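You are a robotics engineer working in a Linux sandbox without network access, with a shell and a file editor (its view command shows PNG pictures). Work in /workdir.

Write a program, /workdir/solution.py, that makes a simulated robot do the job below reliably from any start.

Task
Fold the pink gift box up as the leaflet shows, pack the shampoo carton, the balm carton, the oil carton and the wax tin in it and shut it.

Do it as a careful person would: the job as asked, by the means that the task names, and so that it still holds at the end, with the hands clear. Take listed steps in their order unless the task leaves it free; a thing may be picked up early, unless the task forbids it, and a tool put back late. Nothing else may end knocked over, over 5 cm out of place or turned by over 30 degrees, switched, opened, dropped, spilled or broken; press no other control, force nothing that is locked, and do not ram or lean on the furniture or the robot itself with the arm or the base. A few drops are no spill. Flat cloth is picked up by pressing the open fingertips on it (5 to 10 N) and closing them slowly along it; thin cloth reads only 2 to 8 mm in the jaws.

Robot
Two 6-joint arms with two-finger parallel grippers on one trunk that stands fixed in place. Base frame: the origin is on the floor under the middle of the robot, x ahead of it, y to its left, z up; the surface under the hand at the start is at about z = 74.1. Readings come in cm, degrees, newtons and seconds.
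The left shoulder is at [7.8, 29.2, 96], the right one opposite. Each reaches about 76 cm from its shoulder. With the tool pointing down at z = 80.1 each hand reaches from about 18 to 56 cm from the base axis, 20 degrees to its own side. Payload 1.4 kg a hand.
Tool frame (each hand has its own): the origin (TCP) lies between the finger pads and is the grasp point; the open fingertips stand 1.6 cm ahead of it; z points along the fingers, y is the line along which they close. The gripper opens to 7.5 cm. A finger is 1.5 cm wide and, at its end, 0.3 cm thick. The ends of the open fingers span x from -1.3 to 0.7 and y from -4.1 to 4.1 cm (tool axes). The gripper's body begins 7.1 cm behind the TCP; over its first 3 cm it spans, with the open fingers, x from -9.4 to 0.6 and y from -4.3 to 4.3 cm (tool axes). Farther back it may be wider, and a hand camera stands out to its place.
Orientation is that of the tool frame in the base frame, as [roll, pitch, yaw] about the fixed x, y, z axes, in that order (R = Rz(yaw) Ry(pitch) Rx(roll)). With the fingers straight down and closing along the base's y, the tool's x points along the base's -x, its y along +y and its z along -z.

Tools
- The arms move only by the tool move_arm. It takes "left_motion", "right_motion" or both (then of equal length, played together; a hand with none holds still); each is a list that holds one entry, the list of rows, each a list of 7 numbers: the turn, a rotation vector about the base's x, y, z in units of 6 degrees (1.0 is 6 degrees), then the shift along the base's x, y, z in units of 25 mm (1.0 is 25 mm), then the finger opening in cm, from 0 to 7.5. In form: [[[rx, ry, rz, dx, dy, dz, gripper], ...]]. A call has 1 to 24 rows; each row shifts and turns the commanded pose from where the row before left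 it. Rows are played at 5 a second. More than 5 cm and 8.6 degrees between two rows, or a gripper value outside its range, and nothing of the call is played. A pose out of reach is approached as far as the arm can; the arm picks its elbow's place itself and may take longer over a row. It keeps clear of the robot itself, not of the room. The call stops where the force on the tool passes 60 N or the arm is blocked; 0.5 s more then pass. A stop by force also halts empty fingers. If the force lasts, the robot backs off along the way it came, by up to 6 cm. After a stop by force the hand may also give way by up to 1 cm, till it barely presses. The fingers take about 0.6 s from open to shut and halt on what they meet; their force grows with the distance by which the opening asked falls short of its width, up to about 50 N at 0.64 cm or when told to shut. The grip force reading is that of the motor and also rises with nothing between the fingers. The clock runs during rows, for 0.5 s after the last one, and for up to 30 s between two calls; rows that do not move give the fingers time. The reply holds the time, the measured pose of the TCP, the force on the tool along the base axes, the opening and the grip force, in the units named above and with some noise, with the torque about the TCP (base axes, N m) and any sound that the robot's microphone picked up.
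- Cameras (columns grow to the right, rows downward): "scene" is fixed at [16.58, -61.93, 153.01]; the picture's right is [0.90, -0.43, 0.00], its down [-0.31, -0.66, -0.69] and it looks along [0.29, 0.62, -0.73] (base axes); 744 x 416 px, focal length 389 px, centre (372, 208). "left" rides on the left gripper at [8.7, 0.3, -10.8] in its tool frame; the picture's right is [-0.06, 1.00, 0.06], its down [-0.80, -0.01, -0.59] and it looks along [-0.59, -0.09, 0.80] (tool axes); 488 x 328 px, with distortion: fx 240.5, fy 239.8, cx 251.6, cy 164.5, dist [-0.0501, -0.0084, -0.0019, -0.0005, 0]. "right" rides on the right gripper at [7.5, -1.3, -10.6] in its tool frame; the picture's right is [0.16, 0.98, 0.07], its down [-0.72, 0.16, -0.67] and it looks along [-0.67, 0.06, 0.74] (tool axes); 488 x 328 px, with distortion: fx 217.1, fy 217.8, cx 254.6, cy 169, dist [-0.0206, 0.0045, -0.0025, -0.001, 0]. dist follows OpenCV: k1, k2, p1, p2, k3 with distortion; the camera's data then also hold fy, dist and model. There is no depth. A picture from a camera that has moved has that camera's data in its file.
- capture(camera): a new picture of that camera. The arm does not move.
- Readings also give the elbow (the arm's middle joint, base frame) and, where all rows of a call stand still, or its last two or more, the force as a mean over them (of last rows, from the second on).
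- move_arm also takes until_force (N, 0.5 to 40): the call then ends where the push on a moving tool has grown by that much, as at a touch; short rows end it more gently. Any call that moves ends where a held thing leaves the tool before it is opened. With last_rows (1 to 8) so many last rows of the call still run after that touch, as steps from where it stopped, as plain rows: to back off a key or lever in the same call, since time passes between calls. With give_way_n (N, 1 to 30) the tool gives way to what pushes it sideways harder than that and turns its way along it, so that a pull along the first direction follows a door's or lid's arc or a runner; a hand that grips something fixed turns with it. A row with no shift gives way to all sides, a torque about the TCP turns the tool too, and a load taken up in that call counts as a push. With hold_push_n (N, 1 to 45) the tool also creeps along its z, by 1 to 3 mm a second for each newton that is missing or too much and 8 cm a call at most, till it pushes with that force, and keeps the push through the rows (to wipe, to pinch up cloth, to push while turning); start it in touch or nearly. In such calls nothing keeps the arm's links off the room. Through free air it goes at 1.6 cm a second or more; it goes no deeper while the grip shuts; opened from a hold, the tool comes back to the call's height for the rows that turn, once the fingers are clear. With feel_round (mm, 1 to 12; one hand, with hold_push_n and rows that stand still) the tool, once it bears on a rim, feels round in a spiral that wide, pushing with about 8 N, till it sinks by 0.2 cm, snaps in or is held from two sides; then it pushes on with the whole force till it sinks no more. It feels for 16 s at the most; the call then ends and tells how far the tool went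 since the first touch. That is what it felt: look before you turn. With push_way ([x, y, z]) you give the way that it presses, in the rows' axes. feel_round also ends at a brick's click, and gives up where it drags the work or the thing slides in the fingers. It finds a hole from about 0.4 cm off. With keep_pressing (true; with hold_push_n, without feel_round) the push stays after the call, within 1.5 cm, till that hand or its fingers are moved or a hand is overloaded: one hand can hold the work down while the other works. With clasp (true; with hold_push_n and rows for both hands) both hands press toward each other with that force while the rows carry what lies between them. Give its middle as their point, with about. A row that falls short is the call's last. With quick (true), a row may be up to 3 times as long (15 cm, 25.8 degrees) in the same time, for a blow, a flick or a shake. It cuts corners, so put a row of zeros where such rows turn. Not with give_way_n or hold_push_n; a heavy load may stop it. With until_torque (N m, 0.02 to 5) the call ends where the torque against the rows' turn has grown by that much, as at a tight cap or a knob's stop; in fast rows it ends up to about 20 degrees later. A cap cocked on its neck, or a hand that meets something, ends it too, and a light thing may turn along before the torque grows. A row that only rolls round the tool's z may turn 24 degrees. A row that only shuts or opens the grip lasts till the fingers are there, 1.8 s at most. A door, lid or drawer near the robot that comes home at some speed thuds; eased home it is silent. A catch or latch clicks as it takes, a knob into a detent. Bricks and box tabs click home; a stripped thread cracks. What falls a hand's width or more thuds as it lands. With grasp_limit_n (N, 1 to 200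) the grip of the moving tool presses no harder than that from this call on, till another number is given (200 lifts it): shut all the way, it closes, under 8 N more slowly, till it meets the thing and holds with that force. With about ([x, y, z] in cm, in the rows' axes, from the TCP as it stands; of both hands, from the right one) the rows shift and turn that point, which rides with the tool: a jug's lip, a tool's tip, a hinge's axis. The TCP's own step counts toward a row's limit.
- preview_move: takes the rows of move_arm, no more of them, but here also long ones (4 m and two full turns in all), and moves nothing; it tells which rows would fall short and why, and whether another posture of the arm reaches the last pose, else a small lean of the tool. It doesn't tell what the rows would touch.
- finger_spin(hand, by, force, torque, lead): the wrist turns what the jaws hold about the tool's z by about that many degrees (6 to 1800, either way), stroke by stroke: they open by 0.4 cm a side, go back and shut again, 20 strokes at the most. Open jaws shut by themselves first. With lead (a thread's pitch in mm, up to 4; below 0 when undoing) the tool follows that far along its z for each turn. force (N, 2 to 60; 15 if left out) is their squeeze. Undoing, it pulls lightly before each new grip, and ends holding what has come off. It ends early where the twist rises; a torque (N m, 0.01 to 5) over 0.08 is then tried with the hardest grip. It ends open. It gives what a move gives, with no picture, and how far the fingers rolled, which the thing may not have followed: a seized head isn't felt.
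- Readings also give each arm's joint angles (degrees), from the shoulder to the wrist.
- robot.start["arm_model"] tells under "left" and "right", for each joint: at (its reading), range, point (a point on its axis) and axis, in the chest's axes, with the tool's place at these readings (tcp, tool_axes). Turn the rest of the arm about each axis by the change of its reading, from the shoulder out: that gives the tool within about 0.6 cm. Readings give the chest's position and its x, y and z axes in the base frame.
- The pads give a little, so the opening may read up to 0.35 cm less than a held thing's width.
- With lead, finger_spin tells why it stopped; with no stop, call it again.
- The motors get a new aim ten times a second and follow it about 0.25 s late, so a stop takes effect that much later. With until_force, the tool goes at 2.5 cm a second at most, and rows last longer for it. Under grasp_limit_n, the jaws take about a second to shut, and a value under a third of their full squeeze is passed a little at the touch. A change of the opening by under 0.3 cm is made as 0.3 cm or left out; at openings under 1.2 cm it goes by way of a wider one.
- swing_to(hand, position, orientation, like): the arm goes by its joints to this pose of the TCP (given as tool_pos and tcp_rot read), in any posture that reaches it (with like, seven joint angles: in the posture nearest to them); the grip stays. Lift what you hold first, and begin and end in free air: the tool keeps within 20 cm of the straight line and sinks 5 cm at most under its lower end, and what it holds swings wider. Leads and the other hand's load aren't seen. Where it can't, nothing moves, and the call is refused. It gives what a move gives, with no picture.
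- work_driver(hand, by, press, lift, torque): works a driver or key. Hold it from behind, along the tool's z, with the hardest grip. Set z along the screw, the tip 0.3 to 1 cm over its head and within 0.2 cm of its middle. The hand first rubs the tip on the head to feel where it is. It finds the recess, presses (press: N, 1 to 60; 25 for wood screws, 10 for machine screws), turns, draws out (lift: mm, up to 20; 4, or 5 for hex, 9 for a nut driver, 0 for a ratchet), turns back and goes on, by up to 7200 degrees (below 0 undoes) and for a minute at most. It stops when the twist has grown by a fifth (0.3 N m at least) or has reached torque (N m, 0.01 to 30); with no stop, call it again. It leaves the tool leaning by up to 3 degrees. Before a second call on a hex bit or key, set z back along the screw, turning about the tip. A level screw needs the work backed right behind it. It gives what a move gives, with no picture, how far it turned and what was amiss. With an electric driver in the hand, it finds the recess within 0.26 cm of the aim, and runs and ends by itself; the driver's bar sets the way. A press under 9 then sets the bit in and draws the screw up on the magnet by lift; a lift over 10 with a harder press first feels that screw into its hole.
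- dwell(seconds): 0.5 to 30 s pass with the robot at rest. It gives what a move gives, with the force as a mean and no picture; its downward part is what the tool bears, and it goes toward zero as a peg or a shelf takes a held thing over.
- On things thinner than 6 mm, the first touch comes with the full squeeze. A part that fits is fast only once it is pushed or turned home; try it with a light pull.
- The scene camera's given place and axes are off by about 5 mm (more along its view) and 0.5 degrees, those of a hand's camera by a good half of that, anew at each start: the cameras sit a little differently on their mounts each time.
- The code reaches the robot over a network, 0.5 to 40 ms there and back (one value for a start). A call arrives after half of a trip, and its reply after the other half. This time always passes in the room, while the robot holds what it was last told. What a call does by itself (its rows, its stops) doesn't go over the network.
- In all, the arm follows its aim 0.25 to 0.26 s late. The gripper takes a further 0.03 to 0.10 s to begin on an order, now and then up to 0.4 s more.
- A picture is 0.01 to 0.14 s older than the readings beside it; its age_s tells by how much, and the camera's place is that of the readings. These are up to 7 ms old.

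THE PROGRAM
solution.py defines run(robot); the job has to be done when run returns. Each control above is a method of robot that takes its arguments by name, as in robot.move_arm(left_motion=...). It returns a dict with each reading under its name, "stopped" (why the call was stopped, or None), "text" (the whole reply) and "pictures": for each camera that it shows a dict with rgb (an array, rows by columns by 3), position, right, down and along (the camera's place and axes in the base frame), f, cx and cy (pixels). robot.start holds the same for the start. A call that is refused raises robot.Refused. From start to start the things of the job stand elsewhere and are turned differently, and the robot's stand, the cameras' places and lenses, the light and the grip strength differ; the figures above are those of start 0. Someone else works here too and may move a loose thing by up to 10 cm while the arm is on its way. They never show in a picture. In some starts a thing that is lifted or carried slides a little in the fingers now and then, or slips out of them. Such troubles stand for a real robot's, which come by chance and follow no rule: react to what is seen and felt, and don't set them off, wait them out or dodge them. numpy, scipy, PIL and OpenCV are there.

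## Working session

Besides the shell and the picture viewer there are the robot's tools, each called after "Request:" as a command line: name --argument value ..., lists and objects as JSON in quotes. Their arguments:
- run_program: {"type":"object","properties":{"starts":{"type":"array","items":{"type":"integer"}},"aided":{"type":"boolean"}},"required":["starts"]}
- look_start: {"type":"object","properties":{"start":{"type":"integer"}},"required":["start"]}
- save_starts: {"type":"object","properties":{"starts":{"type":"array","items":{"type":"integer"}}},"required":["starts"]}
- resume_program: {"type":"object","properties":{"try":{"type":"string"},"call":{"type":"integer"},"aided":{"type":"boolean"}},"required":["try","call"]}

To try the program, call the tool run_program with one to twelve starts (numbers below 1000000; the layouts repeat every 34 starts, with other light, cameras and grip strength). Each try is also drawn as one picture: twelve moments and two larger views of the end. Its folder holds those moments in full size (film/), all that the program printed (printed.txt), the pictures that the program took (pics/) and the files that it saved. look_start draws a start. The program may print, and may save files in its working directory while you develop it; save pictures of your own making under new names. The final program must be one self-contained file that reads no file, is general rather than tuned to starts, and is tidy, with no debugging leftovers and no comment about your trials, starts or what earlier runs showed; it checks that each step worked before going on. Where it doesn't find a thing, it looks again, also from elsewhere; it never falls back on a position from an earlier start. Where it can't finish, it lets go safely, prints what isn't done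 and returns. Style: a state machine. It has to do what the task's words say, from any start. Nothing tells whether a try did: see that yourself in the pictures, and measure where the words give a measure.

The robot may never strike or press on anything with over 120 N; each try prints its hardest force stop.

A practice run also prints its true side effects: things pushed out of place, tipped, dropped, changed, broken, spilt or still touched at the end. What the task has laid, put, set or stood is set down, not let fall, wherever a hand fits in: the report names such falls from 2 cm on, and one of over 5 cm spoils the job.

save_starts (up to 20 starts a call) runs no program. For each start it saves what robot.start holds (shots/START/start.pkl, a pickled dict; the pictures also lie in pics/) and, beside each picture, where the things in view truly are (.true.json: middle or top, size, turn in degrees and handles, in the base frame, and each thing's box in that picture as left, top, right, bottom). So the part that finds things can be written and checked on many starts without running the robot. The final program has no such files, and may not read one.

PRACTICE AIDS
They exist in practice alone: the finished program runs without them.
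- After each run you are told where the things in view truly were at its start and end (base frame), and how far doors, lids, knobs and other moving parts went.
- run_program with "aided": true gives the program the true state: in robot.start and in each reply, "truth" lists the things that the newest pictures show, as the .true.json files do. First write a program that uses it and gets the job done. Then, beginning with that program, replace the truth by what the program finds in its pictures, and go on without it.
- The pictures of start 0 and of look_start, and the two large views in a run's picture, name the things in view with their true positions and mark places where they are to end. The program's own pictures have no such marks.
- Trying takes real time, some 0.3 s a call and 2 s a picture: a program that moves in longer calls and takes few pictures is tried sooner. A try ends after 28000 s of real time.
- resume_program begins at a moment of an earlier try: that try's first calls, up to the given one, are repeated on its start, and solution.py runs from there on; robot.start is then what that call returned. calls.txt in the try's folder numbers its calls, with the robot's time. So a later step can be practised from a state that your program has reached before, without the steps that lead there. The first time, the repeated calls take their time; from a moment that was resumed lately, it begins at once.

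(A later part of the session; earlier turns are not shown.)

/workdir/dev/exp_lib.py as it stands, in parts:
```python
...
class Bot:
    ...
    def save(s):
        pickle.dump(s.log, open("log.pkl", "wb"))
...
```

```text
truly, at the start (base frame, cm): pink gift box middle [43.3, 3.4, 73.7], turned 14.0 degrees; shampoo carton middle [36.1, -24.9, 74.7], turned 71.0 degrees; pink gift box inside top [43.3, 3.5, 73.9], turned 14.0 degrees; balm carton middle [55.3, -28.3, 74.7], turned 140.0 degrees; oil carton middle [28.4, 44.2, 74.6], turned -133.0 degrees; wax tin middle [23.3, 48.0, 74.6], turned 124.0 degrees; pink gift box lid middle [38.4, 23.3, 73.7], turned to 0.0 degrees (shut 90.0, open 0.0); pink gift box left lid wing middle [28.1, 21.0, 73.7], turned to 0.0 degrees (shut 90.0, open 0.0); pink gift box lid flap middle [36.1, 32.5, 73.7], turned to 0.0 degrees (shut 90.0, open 0.0); pink gift box back wall middle [40.8, 13.6, 73.7], turned to -0.0 degrees (shut 90.0, open 0.0); pink gift box left back ear middle [29.7, 10.7, 73.7], turned to 0.0 degrees (shut 90.0, open 0.0); pink gift box right lid wing middle [48.5, 26.1, 73.7], turned to 0.0 degrees (shut 90.0, open 0.0); pink gift box left front ear middle [34.8, -9.8, 73.7], turned to -0.0 degrees (shut 90.0, open 0.0); pink gift box left side middle [32.2, 0.6, 73.7], turned to 0.0 degrees (shut 90.0, open 0.0); pink gift box right back ear middle [52.0, 16.3, 73.7], turned to 0.0 degrees (shut 90.0, open 0.0); pink gift box front wall middle [45.9, -6.9, 73.7], turned to -0.0 degrees (shut 90.0, open 0.0)
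truly, at the end (base frame, cm): pink gift box left back ear middle [32.5, 16.6, 76.1], turned to 89.6 degrees (shut 90.0, open 0.0); pink gift box back wall middle [39.0, 16.1, 76.1], turned to 87.3 degrees (shut 90.0, open 0.0); pink gift box left lid wing middle [29.3, 9.6, 76.6], turned to 93.1 degrees (shut 90.0, open 0.0); pink gift box lid middle [37.9, 8.6, 78.4], turned to 92.5 degrees (shut 90.0, open 0.0); pink gift box left side middle [28.7, 9.3, 76.1], turned to 89.2 degrees (shut 90.0, open 0.0); pink gift box right side middle [46.8, 6.5, 76.1], turned to 89.9 degrees (shut 90.0, open 0.0); pink gift box wall top middle [36.6, 0.1, 78.5], turned to 79.5 degrees (shut 90.0, open 0.0); pink gift box lid flap middle [36.7, 0.9, 76.5], turned to 86.9 degrees (shut 90.0, open 0.0); pink gift box inner wall middle [36.7, 0.5, 76.2], turned to 99.6 degrees (shut 90.0, open 0.0); pink gift box front wall middle [36.5, -0.2, 76.1], turned to 89.5 degrees (shut 90.0, open 0.0)
truly, parts that move: pink gift box lid turns from 90 (shut) to 0 (open) degrees: 0 at the start, -0.2 to 92.5 on the way, 92.5 at the end; pink gift box left lid wing turns from 90 (shut) to 0 (open) degrees: 0 at the start, 0 to 172 on the way, 93.1 at the end; pink gift box lid flap turns from 90 (shut) to 0 (open) degrees: 0 at the start, 0 to 112.8 on the way, 86.9 at the end; pink gift box back wall turns from 90 (shut) to 0 (open) degrees: -0 at the start, -0.3 to 90.6 on the way, 87.3 at the end; pink gift box left back ear turns from 90 (shut) to 0 (open) degrees: 0 at the start, -28.9 to 172 on the way, 89.6 at the end; pink gift box right lid wing turns from 90 (shut) to 0 (open) degrees: 0 at the start, 0 to 172 on the way, 95.3 at the end; pink gift box left front ear turns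 from 90 (shut) to 0 (open) degrees: -0 at the start, -28.6 to 172 on the way, 89.6 at the end; pink gift box left side turns from 90 (shut) to 0 (open) degrees: 0 at the start, 0 to 148.9 on the way, 89.2 at the end
Setback: the shampoo carton is not where it was
The box is folded, packed and shut.

start 80: the program ran to its end; ended at 1654 s after 1115 calls; force stops 0; side effects: none; picture: runs/144_start80/film.png
truly, at the start (base frame, cm): pink gift box middle [43.2, -12.0, 73.8], turned -9.0 degrees; shampoo carton middle [52.4, 25.5, 74.6], turned -31.0 degrees; pink gift box inside top [43.3, -11.8, 73.9], turned -9.0 degrees; balm carton middle [34.7, -50.9, 74.7], turned 110.0 degrees; oil carton middle [47.2, -51.2, 74.7], turned 117.0 degrees; wax tin middle [67.7, 17.7, 74.6], turned 36.0 degrees; pink gift box lid flap middle [47.8, 17.8, 73.8], turned to 0.0 degrees (shut 90.0, open 0.0); pink gift box left lid wing middle [36.0, 10.2, 73.8], turned to 0.0 degrees (shut 90.0, open 0.0); pink gift box inner wall middle [40.8, -27.6, 73.8], turned to 0.0 degrees (shut 90.0, open 0.0); pink gift box left front ear middle [30.2, -20.8, 73.8], turned to -0.0 degrees (shut 90.0, open 0.0); pink gift box wall top middle [41.2, -25.0, 73.8], turned to -0.0 degrees (shut 90.0, open 0.0); pink gift box lid middle [46.3, 8.3, 73.8], turned to 0.0 degrees (shut 90.0, open 0.0); pink gift box front wall middle [41.6, -22.4, 73.8], turned to -0.0 degrees (shut 90.0, open 0.0)
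truly, at the end (base frame, cm): pink gift box wall top middle [42.5, -23.6, 78.5], turned to 82.9 degrees (shut 90.0, open 0.0); pink gift box front wall middle [42.4, -23.9, 76.1], turned to 89.4 degrees (shut 90.0, open 0.0); pink gift box inner wall middle [42.5, -23.2, 76.2], turned to 96.2 degrees (shut 90.0, open 0.0); pink gift box lid flap middle [42.5, -22.7, 76.5], turned to 86.8 degrees (shut 90.0, open 0.0); pink gift box left side middle [33.9, -15.1, 76.1], turned to 91.6 degrees (shut 90.0, open 0.0); pink gift box left lid wing middle [34.3, -14.7, 76.6], turned to 89.3 degrees (shut 90.0, open 0.0); pink gift box lid middle [43.1, -15.0, 78.4], turned to 92.8 degrees (shut 90.0, open 0.0); pink gift box right side middle [52.1, -16.4, 76.1], turned to 90.4 degrees (shut 90.0, open 0.0); pink gift box back wall middle [43.6, -7.5, 76.1], turned to 87.3 degrees (shut 90.0, open 0.0)
truly, parts that move: pink gift box lid flap turns from 90 (shut) to 0 (open) degrees: 0 at the start, 0 to 115.1 on the way, 86.8 at the end; pink gift box left lid wing turns from 90 (shut) to 0 (open) degrees: 0 at the start, 0 to 158.7 on the way, 89.3 at the end; pink gift box inner wall turns from 90 (shut) to 0 (open) degrees: 0 at the start, 0 to 109.1 on the way, 96.2 at the end; pink gift box left front ear turns from 90 (shut) to 0 (open) degrees: -0 at the start, -77.6 to 172 on the way, 89.6 at the end; pink gift box wall top turns from 90 (shut) to 0 (open) degrees: -0 at the start, -0.2 to 96.3 on the way, 82.9 at the end; pink gift box lid turns from 90 (shut) to 0 (open) degrees: 0 at the start, -0.2 to 92.9 on the way, 92.8 at the end; pink gift box front wall turns from 90 (shut) to 0 (open) degrees: -0 at the start, -0.1 to 90.7 on the way, 89.4 at the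 end; pink gift box right front ear turns from 90 (shut) to 0 (open) degrees: -0 at the start, -77 to 172 on the way, 89.6 at the end
Setback: the oil carton is not where it was
The box is folded, packed and shut.

start 81: the program ran to its end; ended at 1506 s after 1083 calls; force stops 0; side effects: none; picture: runs/144_start81/film.png
truly, at the start (base frame, cm): pink gift box middle [43.0, -1.1, 74.2], turned 48.0 degrees; shampoo carton middle [44.0, 30.6, 75.2], turned 113.0 degrees; pink gift box inside top [42.9, -1.0, 74.4], turned 48.0 degrees; balm carton middle [39.3, -40.8, 75.1], turned 122.0 degrees; oil carton middle [51.8, -31.5, 75.1], turned -39.0 degrees; wax tin middle [63.0, 37.8, 75.2], turned 100.0 degrees; pink gift box lid middle [27.8, 12.7, 74.2], turned to -0.0 degrees (shut 90.0, open 0.0); pink gift box back wall middle [35.2, 6.0, 74.2], turned to -0.0 degrees (shut 90.0, open 0.0); pink gift box right lid wing middle [34.6, 20.7, 74.2], turned to 0.0 degrees (shut 90.0, open 0.0); pink gift box lid flap middle [20.7, 19.1, 74.2], turned to -0.0 degrees (shut 90.0, open 0.0); pink gift box right back ear middle [43.0, 14.5, 74.2], turned to 0.0 degrees (shut 90.0, open 0.0); pink gift box left lid wing middle [20.5, 5.1, 74.2], turned to 0.0 degrees (shut 90.0, open 0.0); pink gift box left side middle [35.3, -9.6, 74.2], turned to 0.0 degrees (shut 90.0, open 0.0); pink gift box left back ear middle [27.6, -2.6, 74.2], turned to 0.0 degrees (shut 90.0, open 0.0); pink gift box left front ear middle [43.3, -16.8, 74.2], turned to -0.0 degrees (shut 90.0, open 0.0); pink gift box right side middle [50.8, 7.5, 74.2], turned to 0.0 degrees (shut 90.0, open 0.0)
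truly, at the end (base frame, cm): pink gift box middle [39.7, -8.3, 74.2], turned 4.0 degrees; pink gift box wall top middle [40.2, -16.1, 79.0], turned to 80.6 degrees (shut 90.0, open 0.0); pink gift box front wall middle [40.3, -16.5, 76.6], turned to 89.5 degrees (shut 90.0, open 0.0); pink gift box inner wall middle [40.2, -15.8, 76.7], turned to 98.4 degrees (shut 90.0, open 0.0); pink gift box lid flap middle [40.2, -15.3, 76.9], turned to 86.7 degrees (shut 90.0, open 0.0); pink gift box left side middle [30.6, -8.9, 76.6], turned to 89.8 degrees (shut 90.0, open 0.0); pink gift box left lid wing middle [31.1, -8.5, 77.1], turned to 93.1 degrees (shut 90.0, open 0.0); pink gift box lid middle [39.7, -7.6, 78.9], turned to 92.9 degrees (shut 90.0, open 0.0); pink gift box right side middle [48.9, -7.7, 76.6], turned to 89.5 degrees (shut 90.0, open 0.0); pink gift box back wall middle [39.2, -0.1, 76.6], turned to 87.3 degrees (shut 90.0, open 0.0)
truly, parts that move: pink gift box lid turns from 90 (shut) to 0 (open) degrees: -0 at the start, -0.1 to 92.9 on the way, 92.9 at the end; pink gift box back wall turns from 90 (shut) to 0 (open) degrees: -0 at the start, -0.9 to 90.5 on the way, 87.3 at the end; pink gift box right lid wing turns from 90 (shut) to 0 (open) degrees: 0 at the start, 0 to 172 on the way, 94.4 at the end; pink gift box lid flap turns from 90 (shut) to 0 (open) degrees: -0 at the start, -0 to 112.5 on the way, 86.7 at the end; pink gift box right back ear turns from 90 (shut) to 0 (open) degrees: 0 at the start, -78 to 172 on the way, 90.5 at the end; pink gift box left lid wing turns from 90 (shut) to 0 (open) degrees: 0 at the start, 0 to 172 on the way, 93.1 at the end; pink gift box left side turns from 90 (shut) to 0 (open) degrees: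 0 at the start, 0 to 161.9 on the way, 89.8 at the end; pink gift box left back ear turns from 90 (shut) to 0 (open) degrees: 0 at the start, -76.3 to 172 on the way, 89.4 at the end
The box is folded, packed and shut.

start 82: the program ran to its end; ended at 1414 s after 963 calls; force stops 0; side effects: none; picture: runs/144_start82/film.png
truly, at the start (base frame, cm): pink gift box middle [39.6, -3.4, 74.2], turned -9.0 degrees; shampoo carton middle [37.3, -35.5, 75.2], turned -90.0 degrees; pink gift box inside top [39.6, -3.3, 74.4], turned -9.0 degrees; balm carton middle [54.0, 34.3, 75.1], turned 18.0 degrees; oil carton middle [52.1, -31.5, 75.1], turned -6.0 degrees; wax tin middle [44.3, 46.0, 75.2], turned -179.0 degrees; pink gift box left lid wing middle [32.6, 18.8, 74.2], turned to 0.0 degrees (shut 90.0, open 0.0); pink gift box lid middle [42.9, 16.8, 74.2], turned to 0.0 degrees (shut 90.0, open 0.0); pink gift box left back ear middle [29.9, 8.8, 74.2], turned to 0.0 degrees (shut 90.0, open 0.0); pink gift box lid flap middle [44.4, 26.3, 74.2], turned to 0.0 degrees (shut 90.0, open 0.0); pink gift box back wall middle [41.3, 7.0, 74.2], turned to -0.0 degrees (shut 90.0, open 0.0); pink gift box left front ear middle [26.5, -12.2, 74.2], turned to -0.0 degrees (shut 90.0, open 0.0); pink gift box wall top middle [37.5, -16.5, 74.2], turned to -0.0 degrees (shut 90.0, open 0.0); pink gift box front wall middle [37.9, -13.8, 74.2], turned to -0.0 degrees (shut 90.0, open 0.0); pink gift box inner wall middle [37.0, -19.1, 74.2], turned to 0.0 degrees (shut 90.0, open 0.0); pink gift box right lid wing middle [53.3, 15.5, 74.2], turned to 0.0 degrees (shut 90.0, open 0.0)
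truly, at the end (base frame, cm): pink gift box wall top middle [40.5, -16.4, 79.0], turned to 80.4 degrees (shut 90.0, open 0.0); pink gift box front wall middle [40.5, -16.7, 76.6], turned to 89.5 degrees (shut 90.0, open 0.0); pink gift box inner wall middle [40.4, -16.0, 76.7], turned to 98.9 degrees (shut 90.0, open 0.0); pink gift box lid flap middle [40.4, -15.5, 77.0], turned to 86.7 degrees (shut 90.0, open 0.0); pink gift box left side middle [30.6, -9.3, 76.6], turned to 89.2 degrees (shut 90.0, open 0.0); pink gift box left lid wing middle [31.2, -8.9, 77.1], turned to 92.1 degrees (shut 90.0, open 0.0); pink gift box lid middle [39.7, -7.8, 78.9], turned to 92.6 degrees (shut 90.0, open 0.0); pink gift box right side middle [48.9, -7.7, 76.6], turned to 89.2 degrees (shut 90.0, open 0.0); pink gift box back wall middle [39.1, -0.3, 76.6], turned to 87.3 degrees (shut 90.0, open 0.0); dryer nozzle middle [1.0, 64.0, 77.7], turned 1.0 degrees
truly, parts that move: pink gift box left lid wing turns from 90 (shut) to 0 (open) degrees: 0 at the start, 0 to 172 on the way, 92.1 at the end; pink gift box lid turns from 90 (shut) to 0 (open) degrees: 0 at the start, -0.1 to 92.6 on the way, 92.6 at the end; pink gift box left back ear turns from 90 (shut) to 0 (open) degrees: 0 at the start, -26.3 to 172 on the way, 89.5 at the end; pink gift box lid flap turns from 90 (shut) to 0 (open) degrees: 0 at the start, 0 to 114.8 on the way, 86.7 at the end; pink gift box back wall turns from 90 (shut) to 0 (open) degrees: -0 at the start, -1 to 90.6 on the way, 87.3 at the end; pink gift box left front ear turns from 90 (shut) to 0 (open) degrees: -0 at the start, -26.1 to 172 on the way, 89.6 at the end; pink gift box wall top turns from 90 (shut) to 0 (open) degrees: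 -0 at the start, -0.2 to 111.6 on the way, 80.4 at the end; pink gift box front wall turns from 90 (shut) to 0 (open) degrees: -0 at the start, -0.1 to 91 on the way, 89.5 at the end
The box is folded, packed and shut.

start 83: the program ran to its end; ended at 1549 s after 1092 calls; force stops 0; side effects: none; picture: runs/144_start83/film.png
truly, at the start (base frame, cm): pink gift box middle [43.2, 0.6, 73.3], turned 1.0 degrees; shampoo carton middle [47.1, 37.3, 74.3], turned 18.0 degrees; pink gift box inside top [43.2, 0.7, 73.5], turned 1.0 degrees; balm carton middle [61.7, -30.0, 74.3], turned 77.0 degrees; oil carton middle [29.0, -41.9, 74.3], turned 81.0 degrees; wax tin middle [27.2, 32.5, 74.3], turned -140.0 degrees; pink gift box left lid wing middle [32.3, 21.2, 73.3], turned to 0.0 degrees (shut 90.0, open 0.0); pink gift box left back ear middle [31.5, 10.8, 73.3], turned to 0.0 degrees (shut 90.0, open 0.0); pink gift box lid middle [42.9, 21.1, 73.3], turned to 0.0 degrees (shut 90.0, open 0.0); pink gift box back wall middle [43.0, 11.1, 73.3], turned to -0.0 degrees (shut 90.0, open 0.0); pink gift box lid flap middle [42.7, 30.6, 73.3], turned to 0.0 degrees (shut 90.0, open 0.0); pink gift box left side middle [31.7, 0.4, 73.3], turned to 0.0 degrees (shut 90.0, open 0.0); pink gift box right lid wing middle [53.4, 21.6, 73.3], turned to 0.0 degrees (shut 90.0, open 0.0); pink gift box left front ear middle [31.9, -10.4, 73.3], turned to -0.0 degrees (shut 90.0, open 0.0); pink gift box right back ear middle [54.5, 11.2, 73.3], turned to 0.0 degrees (shut 90.0, open 0.0); pink gift box inner wall middle [43.5, -15.3, 73.3], turned to 0.0 degrees (shut 90.0, open 0.0)
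truly, at the end (base frame, cm): pink gift box middle [39.5, -8.2, 73.3], turned 2.0 degrees; pink gift box wall top middle [39.8, -16.0, 78.1], turned to 80.9 degrees (shut 90.0, open 0.0); pink gift box front wall middle [39.8, -16.4, 75.7], turned to 89.5 degrees (shut 90.0, open 0.0); pink gift box inner wall middle [39.7, -15.7, 75.8], turned to 98.1 degrees (shut 90.0, open 0.0); pink gift box lid flap middle [39.7, -15.2, 76.1], turned to 86.9 degrees (shut 90.0, open 0.0); pink gift box left side middle [30.3, -8.5, 75.7], turned to 89.2 degrees (shut 90.0, open 0.0); pink gift box left lid wing middle [31.0, -8.1, 76.2], turned to 97.1 degrees (shut 90.0, open 0.0); pink gift box lid middle [39.5, -7.5, 78.0], turned to 92.7 degrees (shut 90.0, open 0.0); pink gift box right side middle [48.7, -7.9, 75.7], turned to 89.2 degrees (shut 90.0, open 0.0); pink gift box back wall middle [39.2, 0.1, 75.7], turned to 87.3 degrees (shut 90.0, open 0.0)
truly, parts that move: pink gift box left lid wing turns from 90 (shut) to 0 (open) degrees: 0 at the start, 0 to 172 on the way, 97.1 at the end; pink gift box left back ear turns from 90 (shut) to 0 (open) degrees: 0 at the start, -37.9 to 172 on the way, 92.4 at the end; pink gift box lid turns from 90 (shut) to 0 (open) degrees: 0 at the start, -0.1 to 92.7 on the way, 92.7 at the end; pink gift box back wall turns from 90 (shut) to 0 (open) degrees: -0 at the start, -0.5 to 90.6 on the way, 87.3 at the end; pink gift box lid flap turns from 90 (shut) to 0 (open) degrees: 0 at the start, 0 to 123.1 on the way, 86.9 at the end; pink gift box left side turns from 90 (shut) to 0 (open) degrees: 0 at the start, 0 to 151.3 on the way, 89.2 at the end; pink gift box right lid wing turns from 90 (shut) to 0 (open) degrees: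 0 at the start, 0 to 155.7 on the way, 87.8 at the end; pink gift box left front ear turns from 90 (shut) to 0 (open) degrees: -0 at the start, -37.5 to 172 on the way, 89.6 at the end
Setback: the balm carton is not where it was
Setback: the fingers do not pass the balm carton
The box is folded, packed and shut.

start 84: the program ran to its end; ended at 2076 s after 1373 calls; force stops 0; side effects: none; picture: runs/144_start84/film.png
truly, at the start (base frame, cm): pink gift box middle [52.4, -5.9, 74.6], turned 18.0 degrees; shampoo carton middle [46.8, -35.2, 75.6], turned 17.0 degrees; pink gift box inside top [52.4, -5.8, 74.7], turned 18.0 degrees; balm carton middle [53.8, -45.6, 75.6], turned -113.0 degrees; oil carton middle [38.8, 28.0, 75.5], turned -119.0 degrees; wax tin middle [40.5, 41.3, 75.5], turned 147.0 degrees; pink gift box left lid wing middle [36.1, 10.8, 74.6], turned to 0.0 degrees (shut 90.0, open 0.0); pink gift box left front ear middle [44.7, -19.6, 74.6], turned to -0.0 degrees (shut 90.0, open 0.0); pink gift box left back ear middle [38.3, 0.6, 74.6], turned to 0.0 degrees (shut 90.0, open 0.0); pink gift box left side middle [41.5, -9.4, 74.6], turned to 0.0 degrees (shut 90.0, open 0.0); pink gift box lid middle [46.2, 13.6, 74.6], turned to 0.0 degrees (shut 90.0, open 0.0); pink gift box lid flap middle [43.3, 22.7, 74.6], turned to 0.0 degrees (shut 90.0, open 0.0); pink gift box back wall middle [49.3, 4.1, 74.6], turned to -0.0 degrees (shut 90.0, open 0.0); pink gift box front wall middle [55.6, -16.0, 74.6], turned to -0.0 degrees (shut 90.0, open 0.0); pink gift box wall top middle [56.4, -18.5, 74.6], turned to -0.0 degrees (shut 90.0, open 0.0); pink gift box inner wall middle [57.2, -21.0, 74.6], turned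 to 0.0 degrees (shut 90.0, open 0.0)
truly, at the end (base frame, cm): pink gift box left side middle [44.3, -11.3, 77.0], turned to 89.7 degrees (shut 90.0, open 0.0); pink gift box wall top middle [54.4, -17.8, 79.3], turned to 88.8 degrees (shut 90.0, open 0.0); pink gift box left lid wing middle [44.7, -10.8, 77.5], turned to 91.2 degrees (shut 90.0, open 0.0); pink gift box front wall middle [54.5, -18.1, 77.0], turned to 89.4 degrees (shut 90.0, open 0.0); pink gift box lid flap middle [54.3, -17.0, 77.3], turned to 86.6 degrees (shut 90.0, open 0.0); pink gift box lid middle [53.3, -9.3, 79.3], turned to 92.8 degrees (shut 90.0, open 0.0); parts rest middle [0.2, 56.2, 75.9], turned 5.0 degrees; pink gift box back wall middle [52.2, -1.8, 77.0], turned to 87.3 degrees (shut 90.0, open 0.0); pink gift box right side middle [62.4, -8.7, 77.0], turned to 89.2 degrees (shut 90.0, open 0.0)
truly, parts that move: pink gift box left lid wing turns from 90 (shut) to 0 (open) degrees: 0 at the start, 0 to 172 on the way, 91.2 at the end; pink gift box left front ear turns from 90 (shut) to 0 (open) degrees: -0 at the start, -29.3 to 172 on the way, 90.1 at the end; pink gift box left back ear turns from 90 (shut) to 0 (open) degrees: 0 at the start, -29.6 to 172 on the way, 90.8 at the end; pink gift box left side turns from 90 (shut) to 0 (open) degrees: 0 at the start, 0 to 149.1 on the way, 89.7 at the end; pink gift box lid turns from 90 (shut) to 0 (open) degrees: 0 at the start, -0.4 to 92.8 on the way, 92.8 at the end; pink gift box lid flap turns from 90 (shut) to 0 (open) degrees: 0 at the start, 0 to 108.3 on the way, 86.6 at the end; pink gift box back wall turns from 90 (shut) to 0 (open) degrees: -0 at the start, -0.6 to 90.7 on the way, 87.3 at the end;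 pink gift box front wall turns from 90 (shut) to 0 (open) degrees: -0 at the start, -0.1 to 90.8 on the way, 89.4 at the end
Setback: the box has been moved
The box is folded, packed and shut.
```

```bash
cd /workdir && python3 - <<'EOF'
from PIL import Image, ImageDraw
import glob, numpy as np, cv2, os
W=Image.new('RGB',(488*4,328*3))
for k,s in enumerate(range(73,85)):
    fs=glob.glob(f'runs/144_start{s}/pics/*.png'); num=lambda f:int(os.path.basename(f).split('_')[0])
    last=max(map(num,fs)); best=(-1,None)
    for f in fs:
        if 'scene' in f or not 70<last-num(f)<150: continue
        h=cv2.cvtColor(cv2.imread(f),cv2.COLOR_BGR2HSV).astype(int)
        g=((h[...,0]>45)&(h[...,0]<90)&(h[...,1]>70)&(h[...,2]>35)).sum(); y=((h[...,0]>14)&(h[...,0]<32)&(h[...,1]>150)).sum()
        best=max(best,(min(g,y),f))
    im=Image.open(best[1]).convert('RGB'); ImageDraw.Draw(im).text((5,5),f'{s}  {os.path.basename(best[1])} of {last}',fill=(0,0,255))
    W.paste(im,(488*(k%4),328*(k//4)))
W.save('v/a.png')
EOF
cmp solution.py runs/144_start84/solution.py && echo same; grep -n "open(\|pickle\|truth\|import " solution.py
```

```text
same
5:import enum
6:import itertools
7:import re
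8:from collections import namedtuple
9:from contextlib import contextmanager, suppress
11:import cv2
12:import numpy as np
13:from scipy.ndimage import maximum_filter1d
14:from scipy.optimize import least_squares
15:from scipy.spatial.distance import cdist
16:from scipy.spatial.transform import Rotation
```

View /workdir/v/a.png

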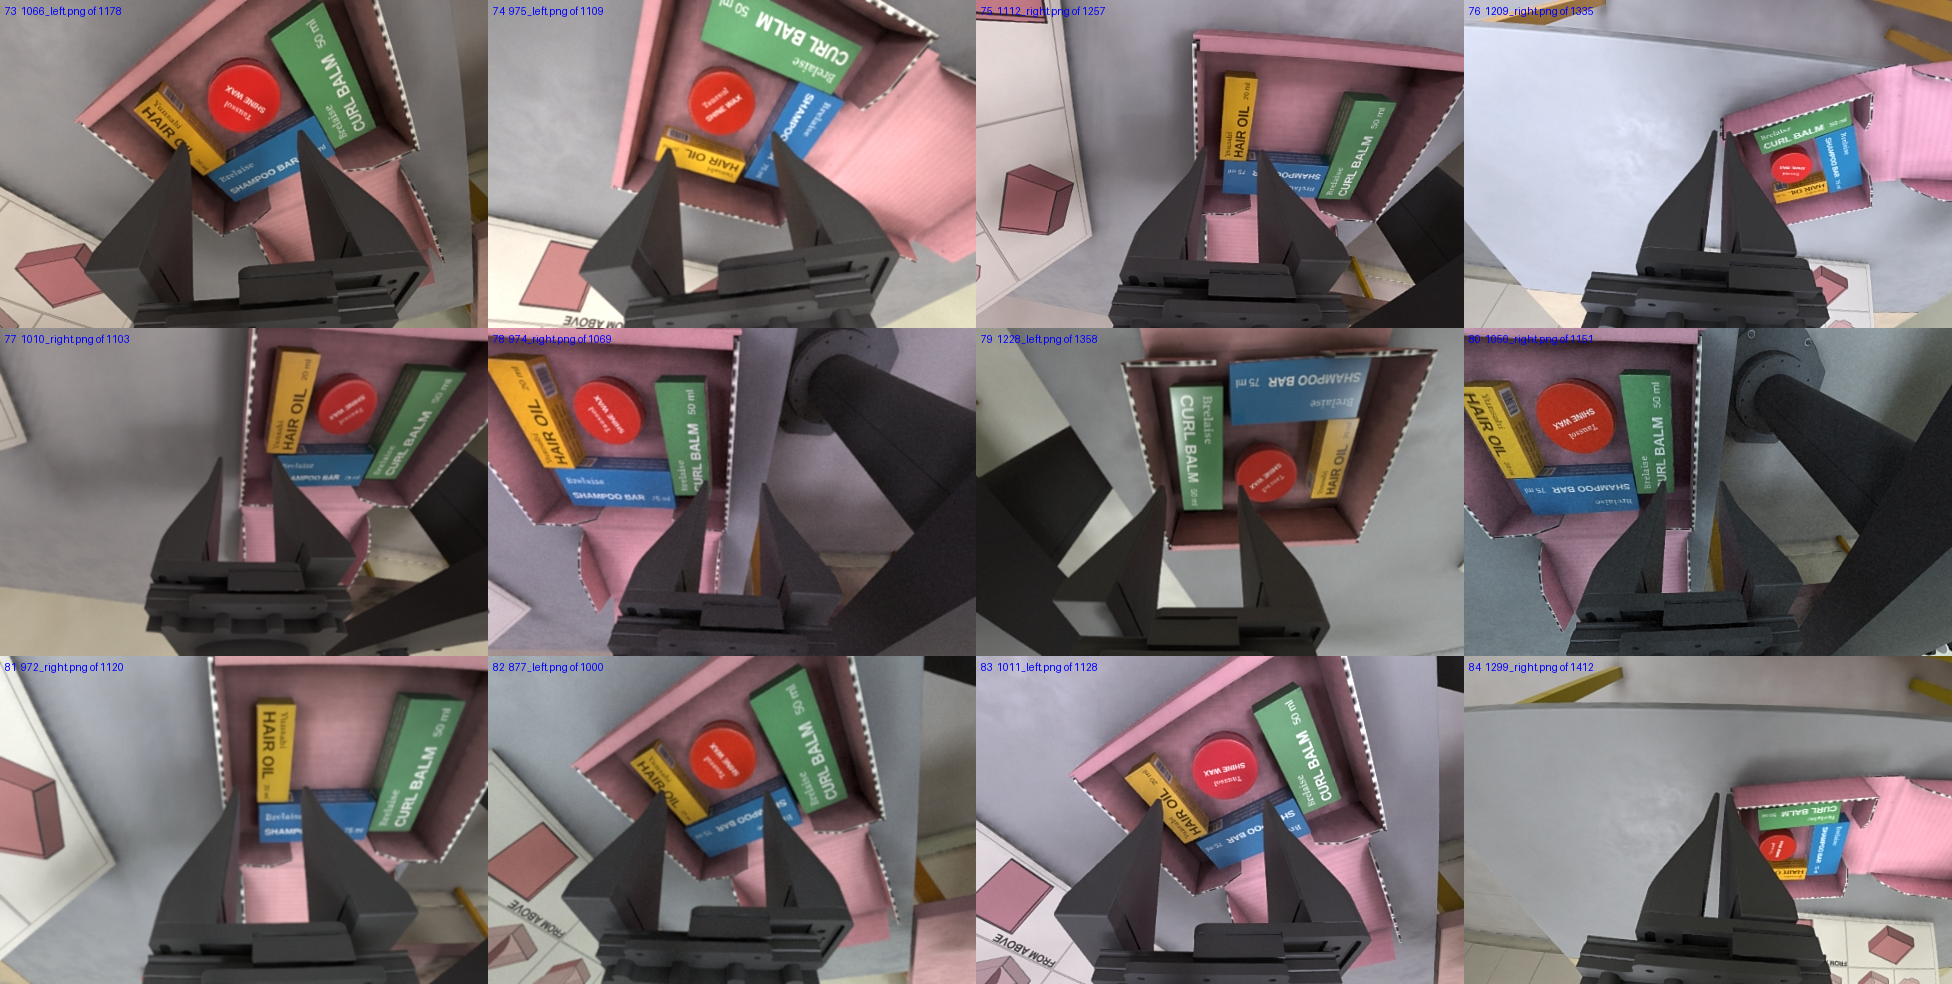

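View /workdir/runs/144_start84/film.png

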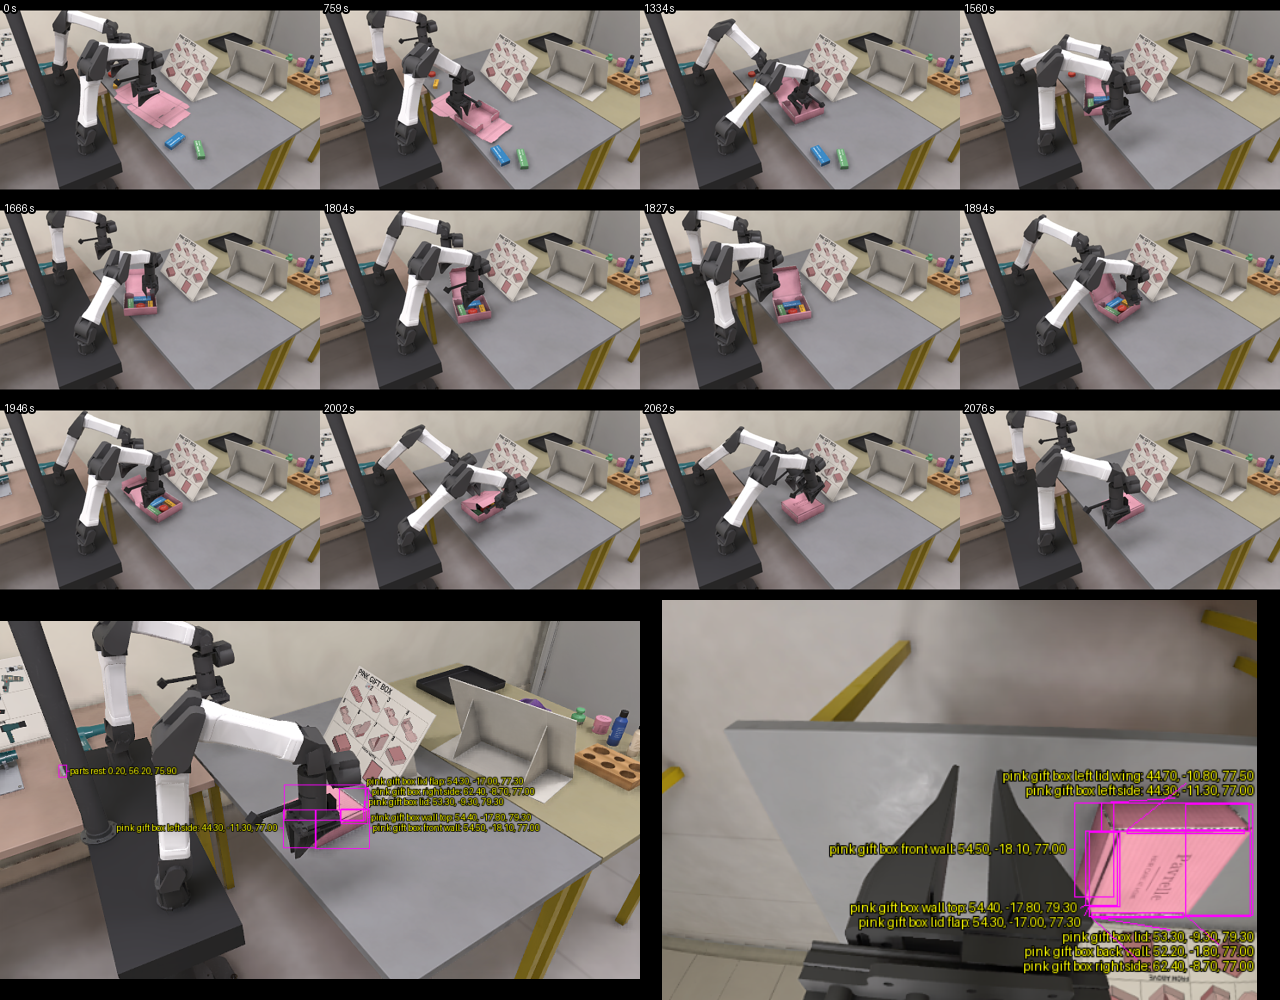

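```bash
cd /workdir && python3 - <<'EOF'
from PIL import Image, ImageDraw
import glob, numpy as np, cv2, os
num=lambda f:int(os.path.basename(f).split('_')[0])
W=Image.new('RGB',(488*4,328*4))
def put(k,f,s):
    im=Image.open(f).convert('RGB'); ImageDraw.Draw(im).text((5,5),f'{s}  {os.path.basename(f)}',fill=(0,0,255)); W.paste(im,(488*(k%4),328*(k//4)))
for k,s in enumerate(range(73,85)):
    fs=[f for f in glob.glob(f'runs/144_start{s}/pics/*.png') if 'scene' not in f]; last=max(map(num,fs))
    def pink(f):
        h=cv2.cvtColor(cv2.imread(f),cv2.COLOR_BGR2HSV).astype(int); return (((h[...,0]>150)|(h[...,0]<6))&(h[...,1]>50)).sum()
    put(k,max(sorted(fs,key=num)[-4:],key=pink),s)
for k,(s,after) in enumerate(((75,1125),(81,985),(84,1200))):
    best=(-1,None)
    for f in glob.glob(f'runs/144_start{s}/pics/*.png'):
        if 'scene' in f or num(f)<after: continue
        h=cv2.cvtColor(cv2.imread(f),cv2.COLOR_BGR2HSV).astype(int)
        g=((h[...,0]>45)&(h[...,0]<90)&(h[...,1]>70)&(h[...,2]>35)).sum(); y=((h[...,0]>14)&(h[...,0]<32)&(h[...,1]>150)).sum(); r=(((h[...,0]>173)|(h[...,0]<6))&(h[...,1]>180)).sum()
        best=max(best,(min(g,y,r),f))
    put(12+k,best[1],s)
W.save('v/a.png')
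EOF
grep -n "#" solution.py | grep -iE "start [0-9]|run [0-9]|tried|earlier run|debug|TODO"; head -4 solution.py
```

```text
"""Fold the pink gift box as its leaflet shows, pack the four goods in it and shut it.

Lengths are in cm, angles in degrees, forces in newtons.
"""
```

View /workdir/v/a.png

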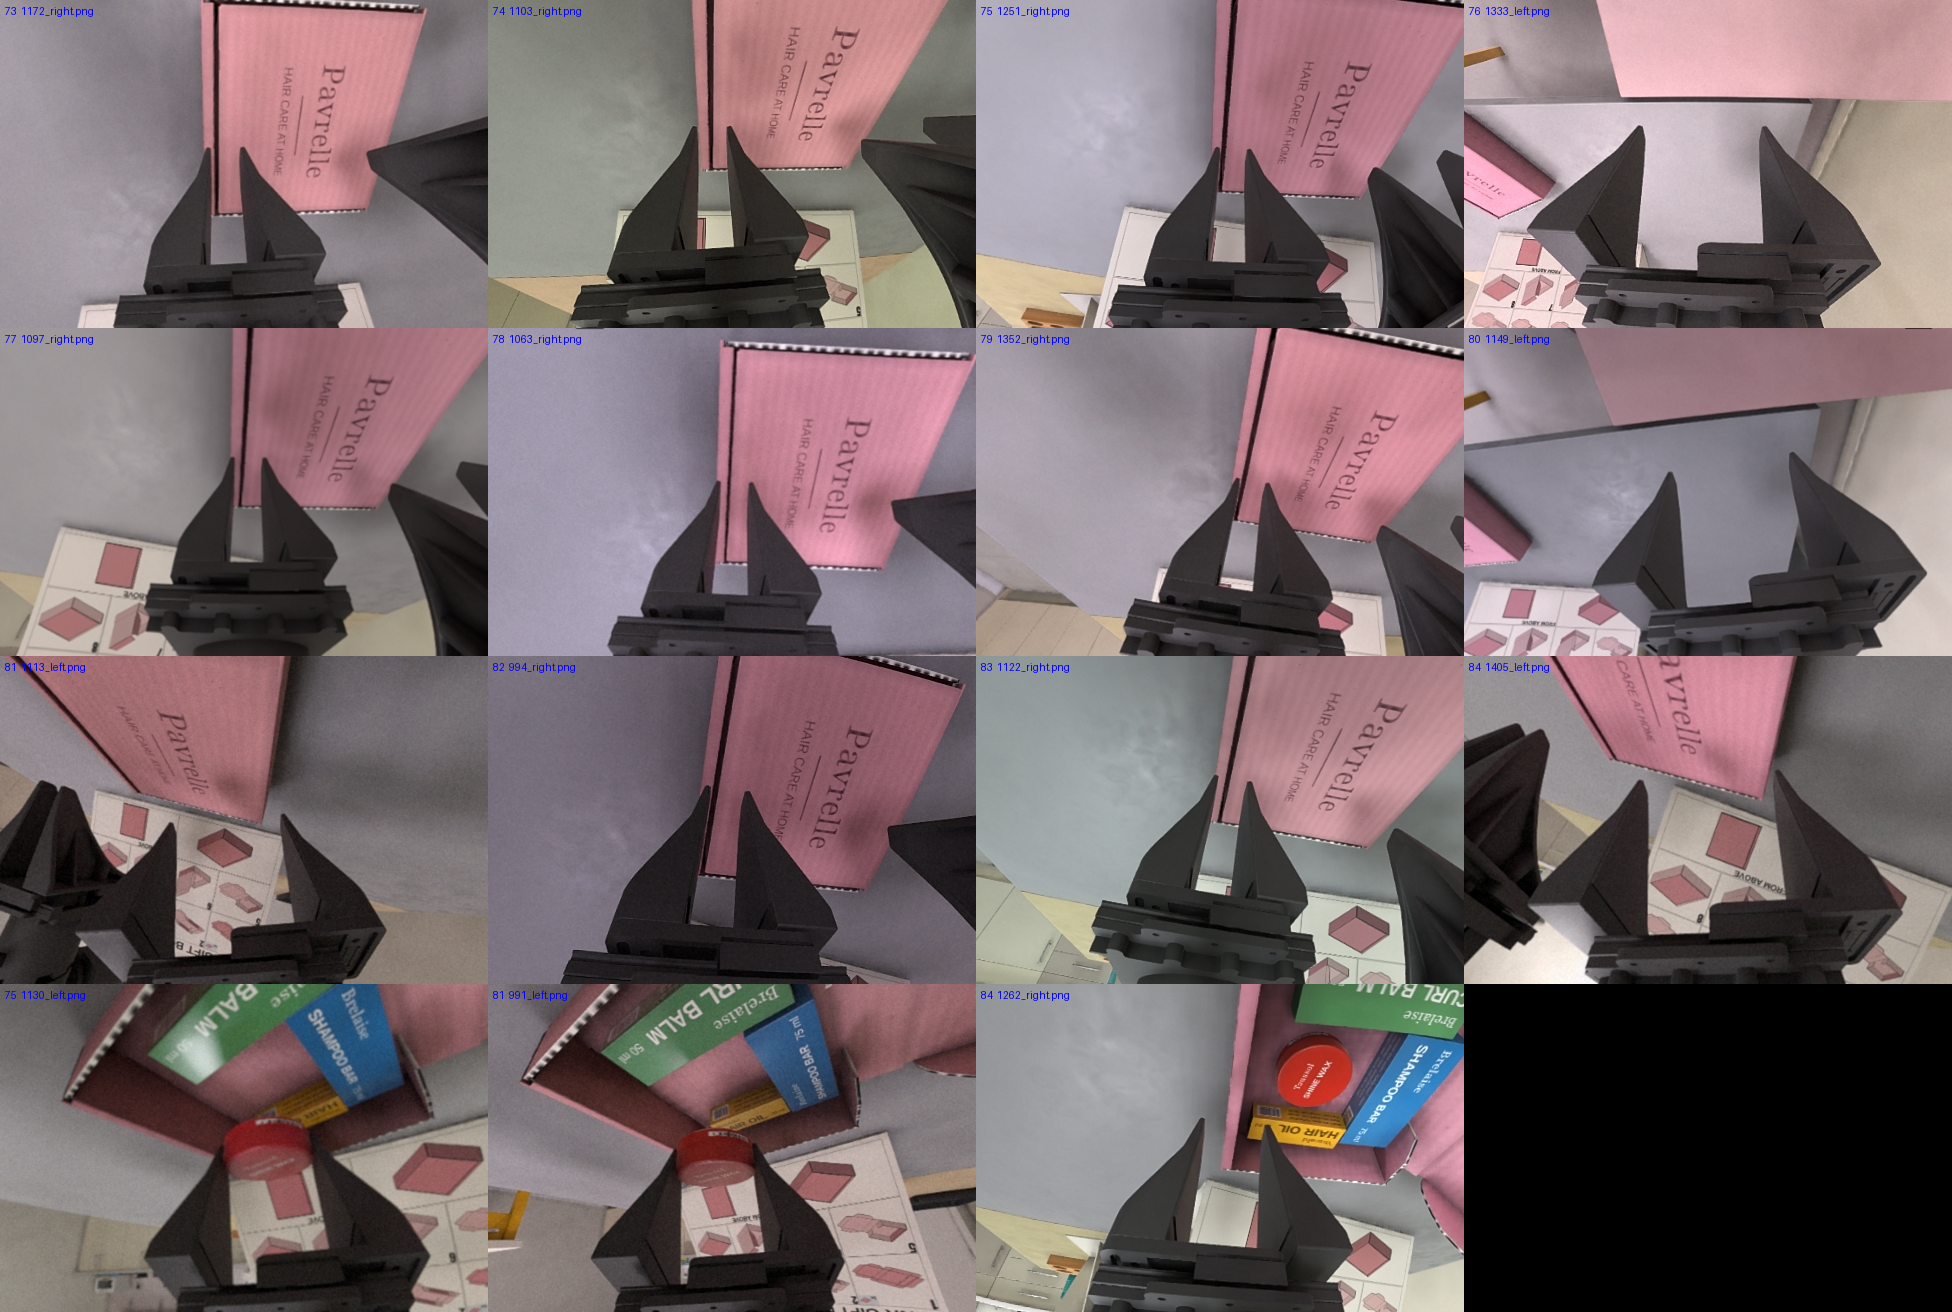

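```bash
cd /workdir && python3 - <<'EOF'
from PIL import Image, ImageDraw
import glob, cv2, os
num=lambda f:int(os.path.basename(f).split('_')[0])
W=Image.new('RGB',(488*2,328))
for k,(s,after) in enumerate(((75,1145),(81,1006))):
    best=(-1,None)
    for f in glob.glob(f'runs/144_start{s}/pics/*.png'):
        if 'scene' in f or num(f)<after: continue
        h=cv2.cvtColor(cv2.imread(f),cv2.COLOR_BGR2HSV).astype(int)
        g=((h[...,0]>45)&(h[...,0]<90)&(h[...,1]>70)&(h[...,2]>35)).sum(); y=((h[...,0]>14)&(h[...,0]<32)&(h[...,1]>150)).sum(); b=((h[...,0]>98)&(h[...,0]<115)&(h[...,1]>130)).sum()
        best=max(best,(min(g,y,b),f))
    im=Image.open(best[1]).convert('RGB'); ImageDraw.Draw(im).text((5,5),f'{s}  {os.path.basename(best[1])}',fill=(0,0,255)); W.paste(im,(488*k,0))
W.save('v/a.png')
EOF
cmp solution.py dev/old/solution_144.py && echo final-unchanged
```

```text
final-unchanged
```

View /workdir/v/a.png

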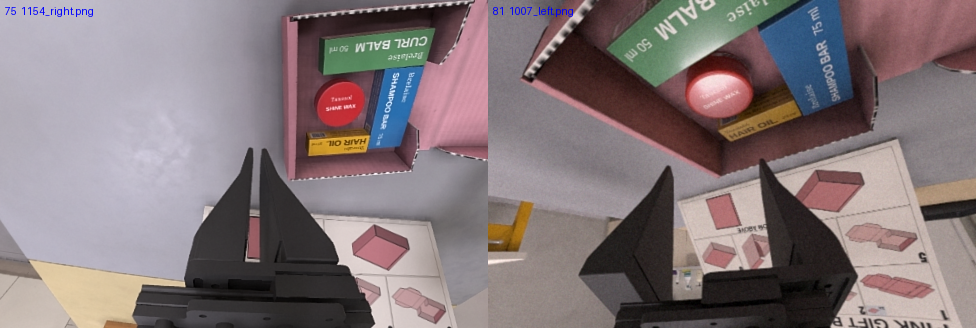

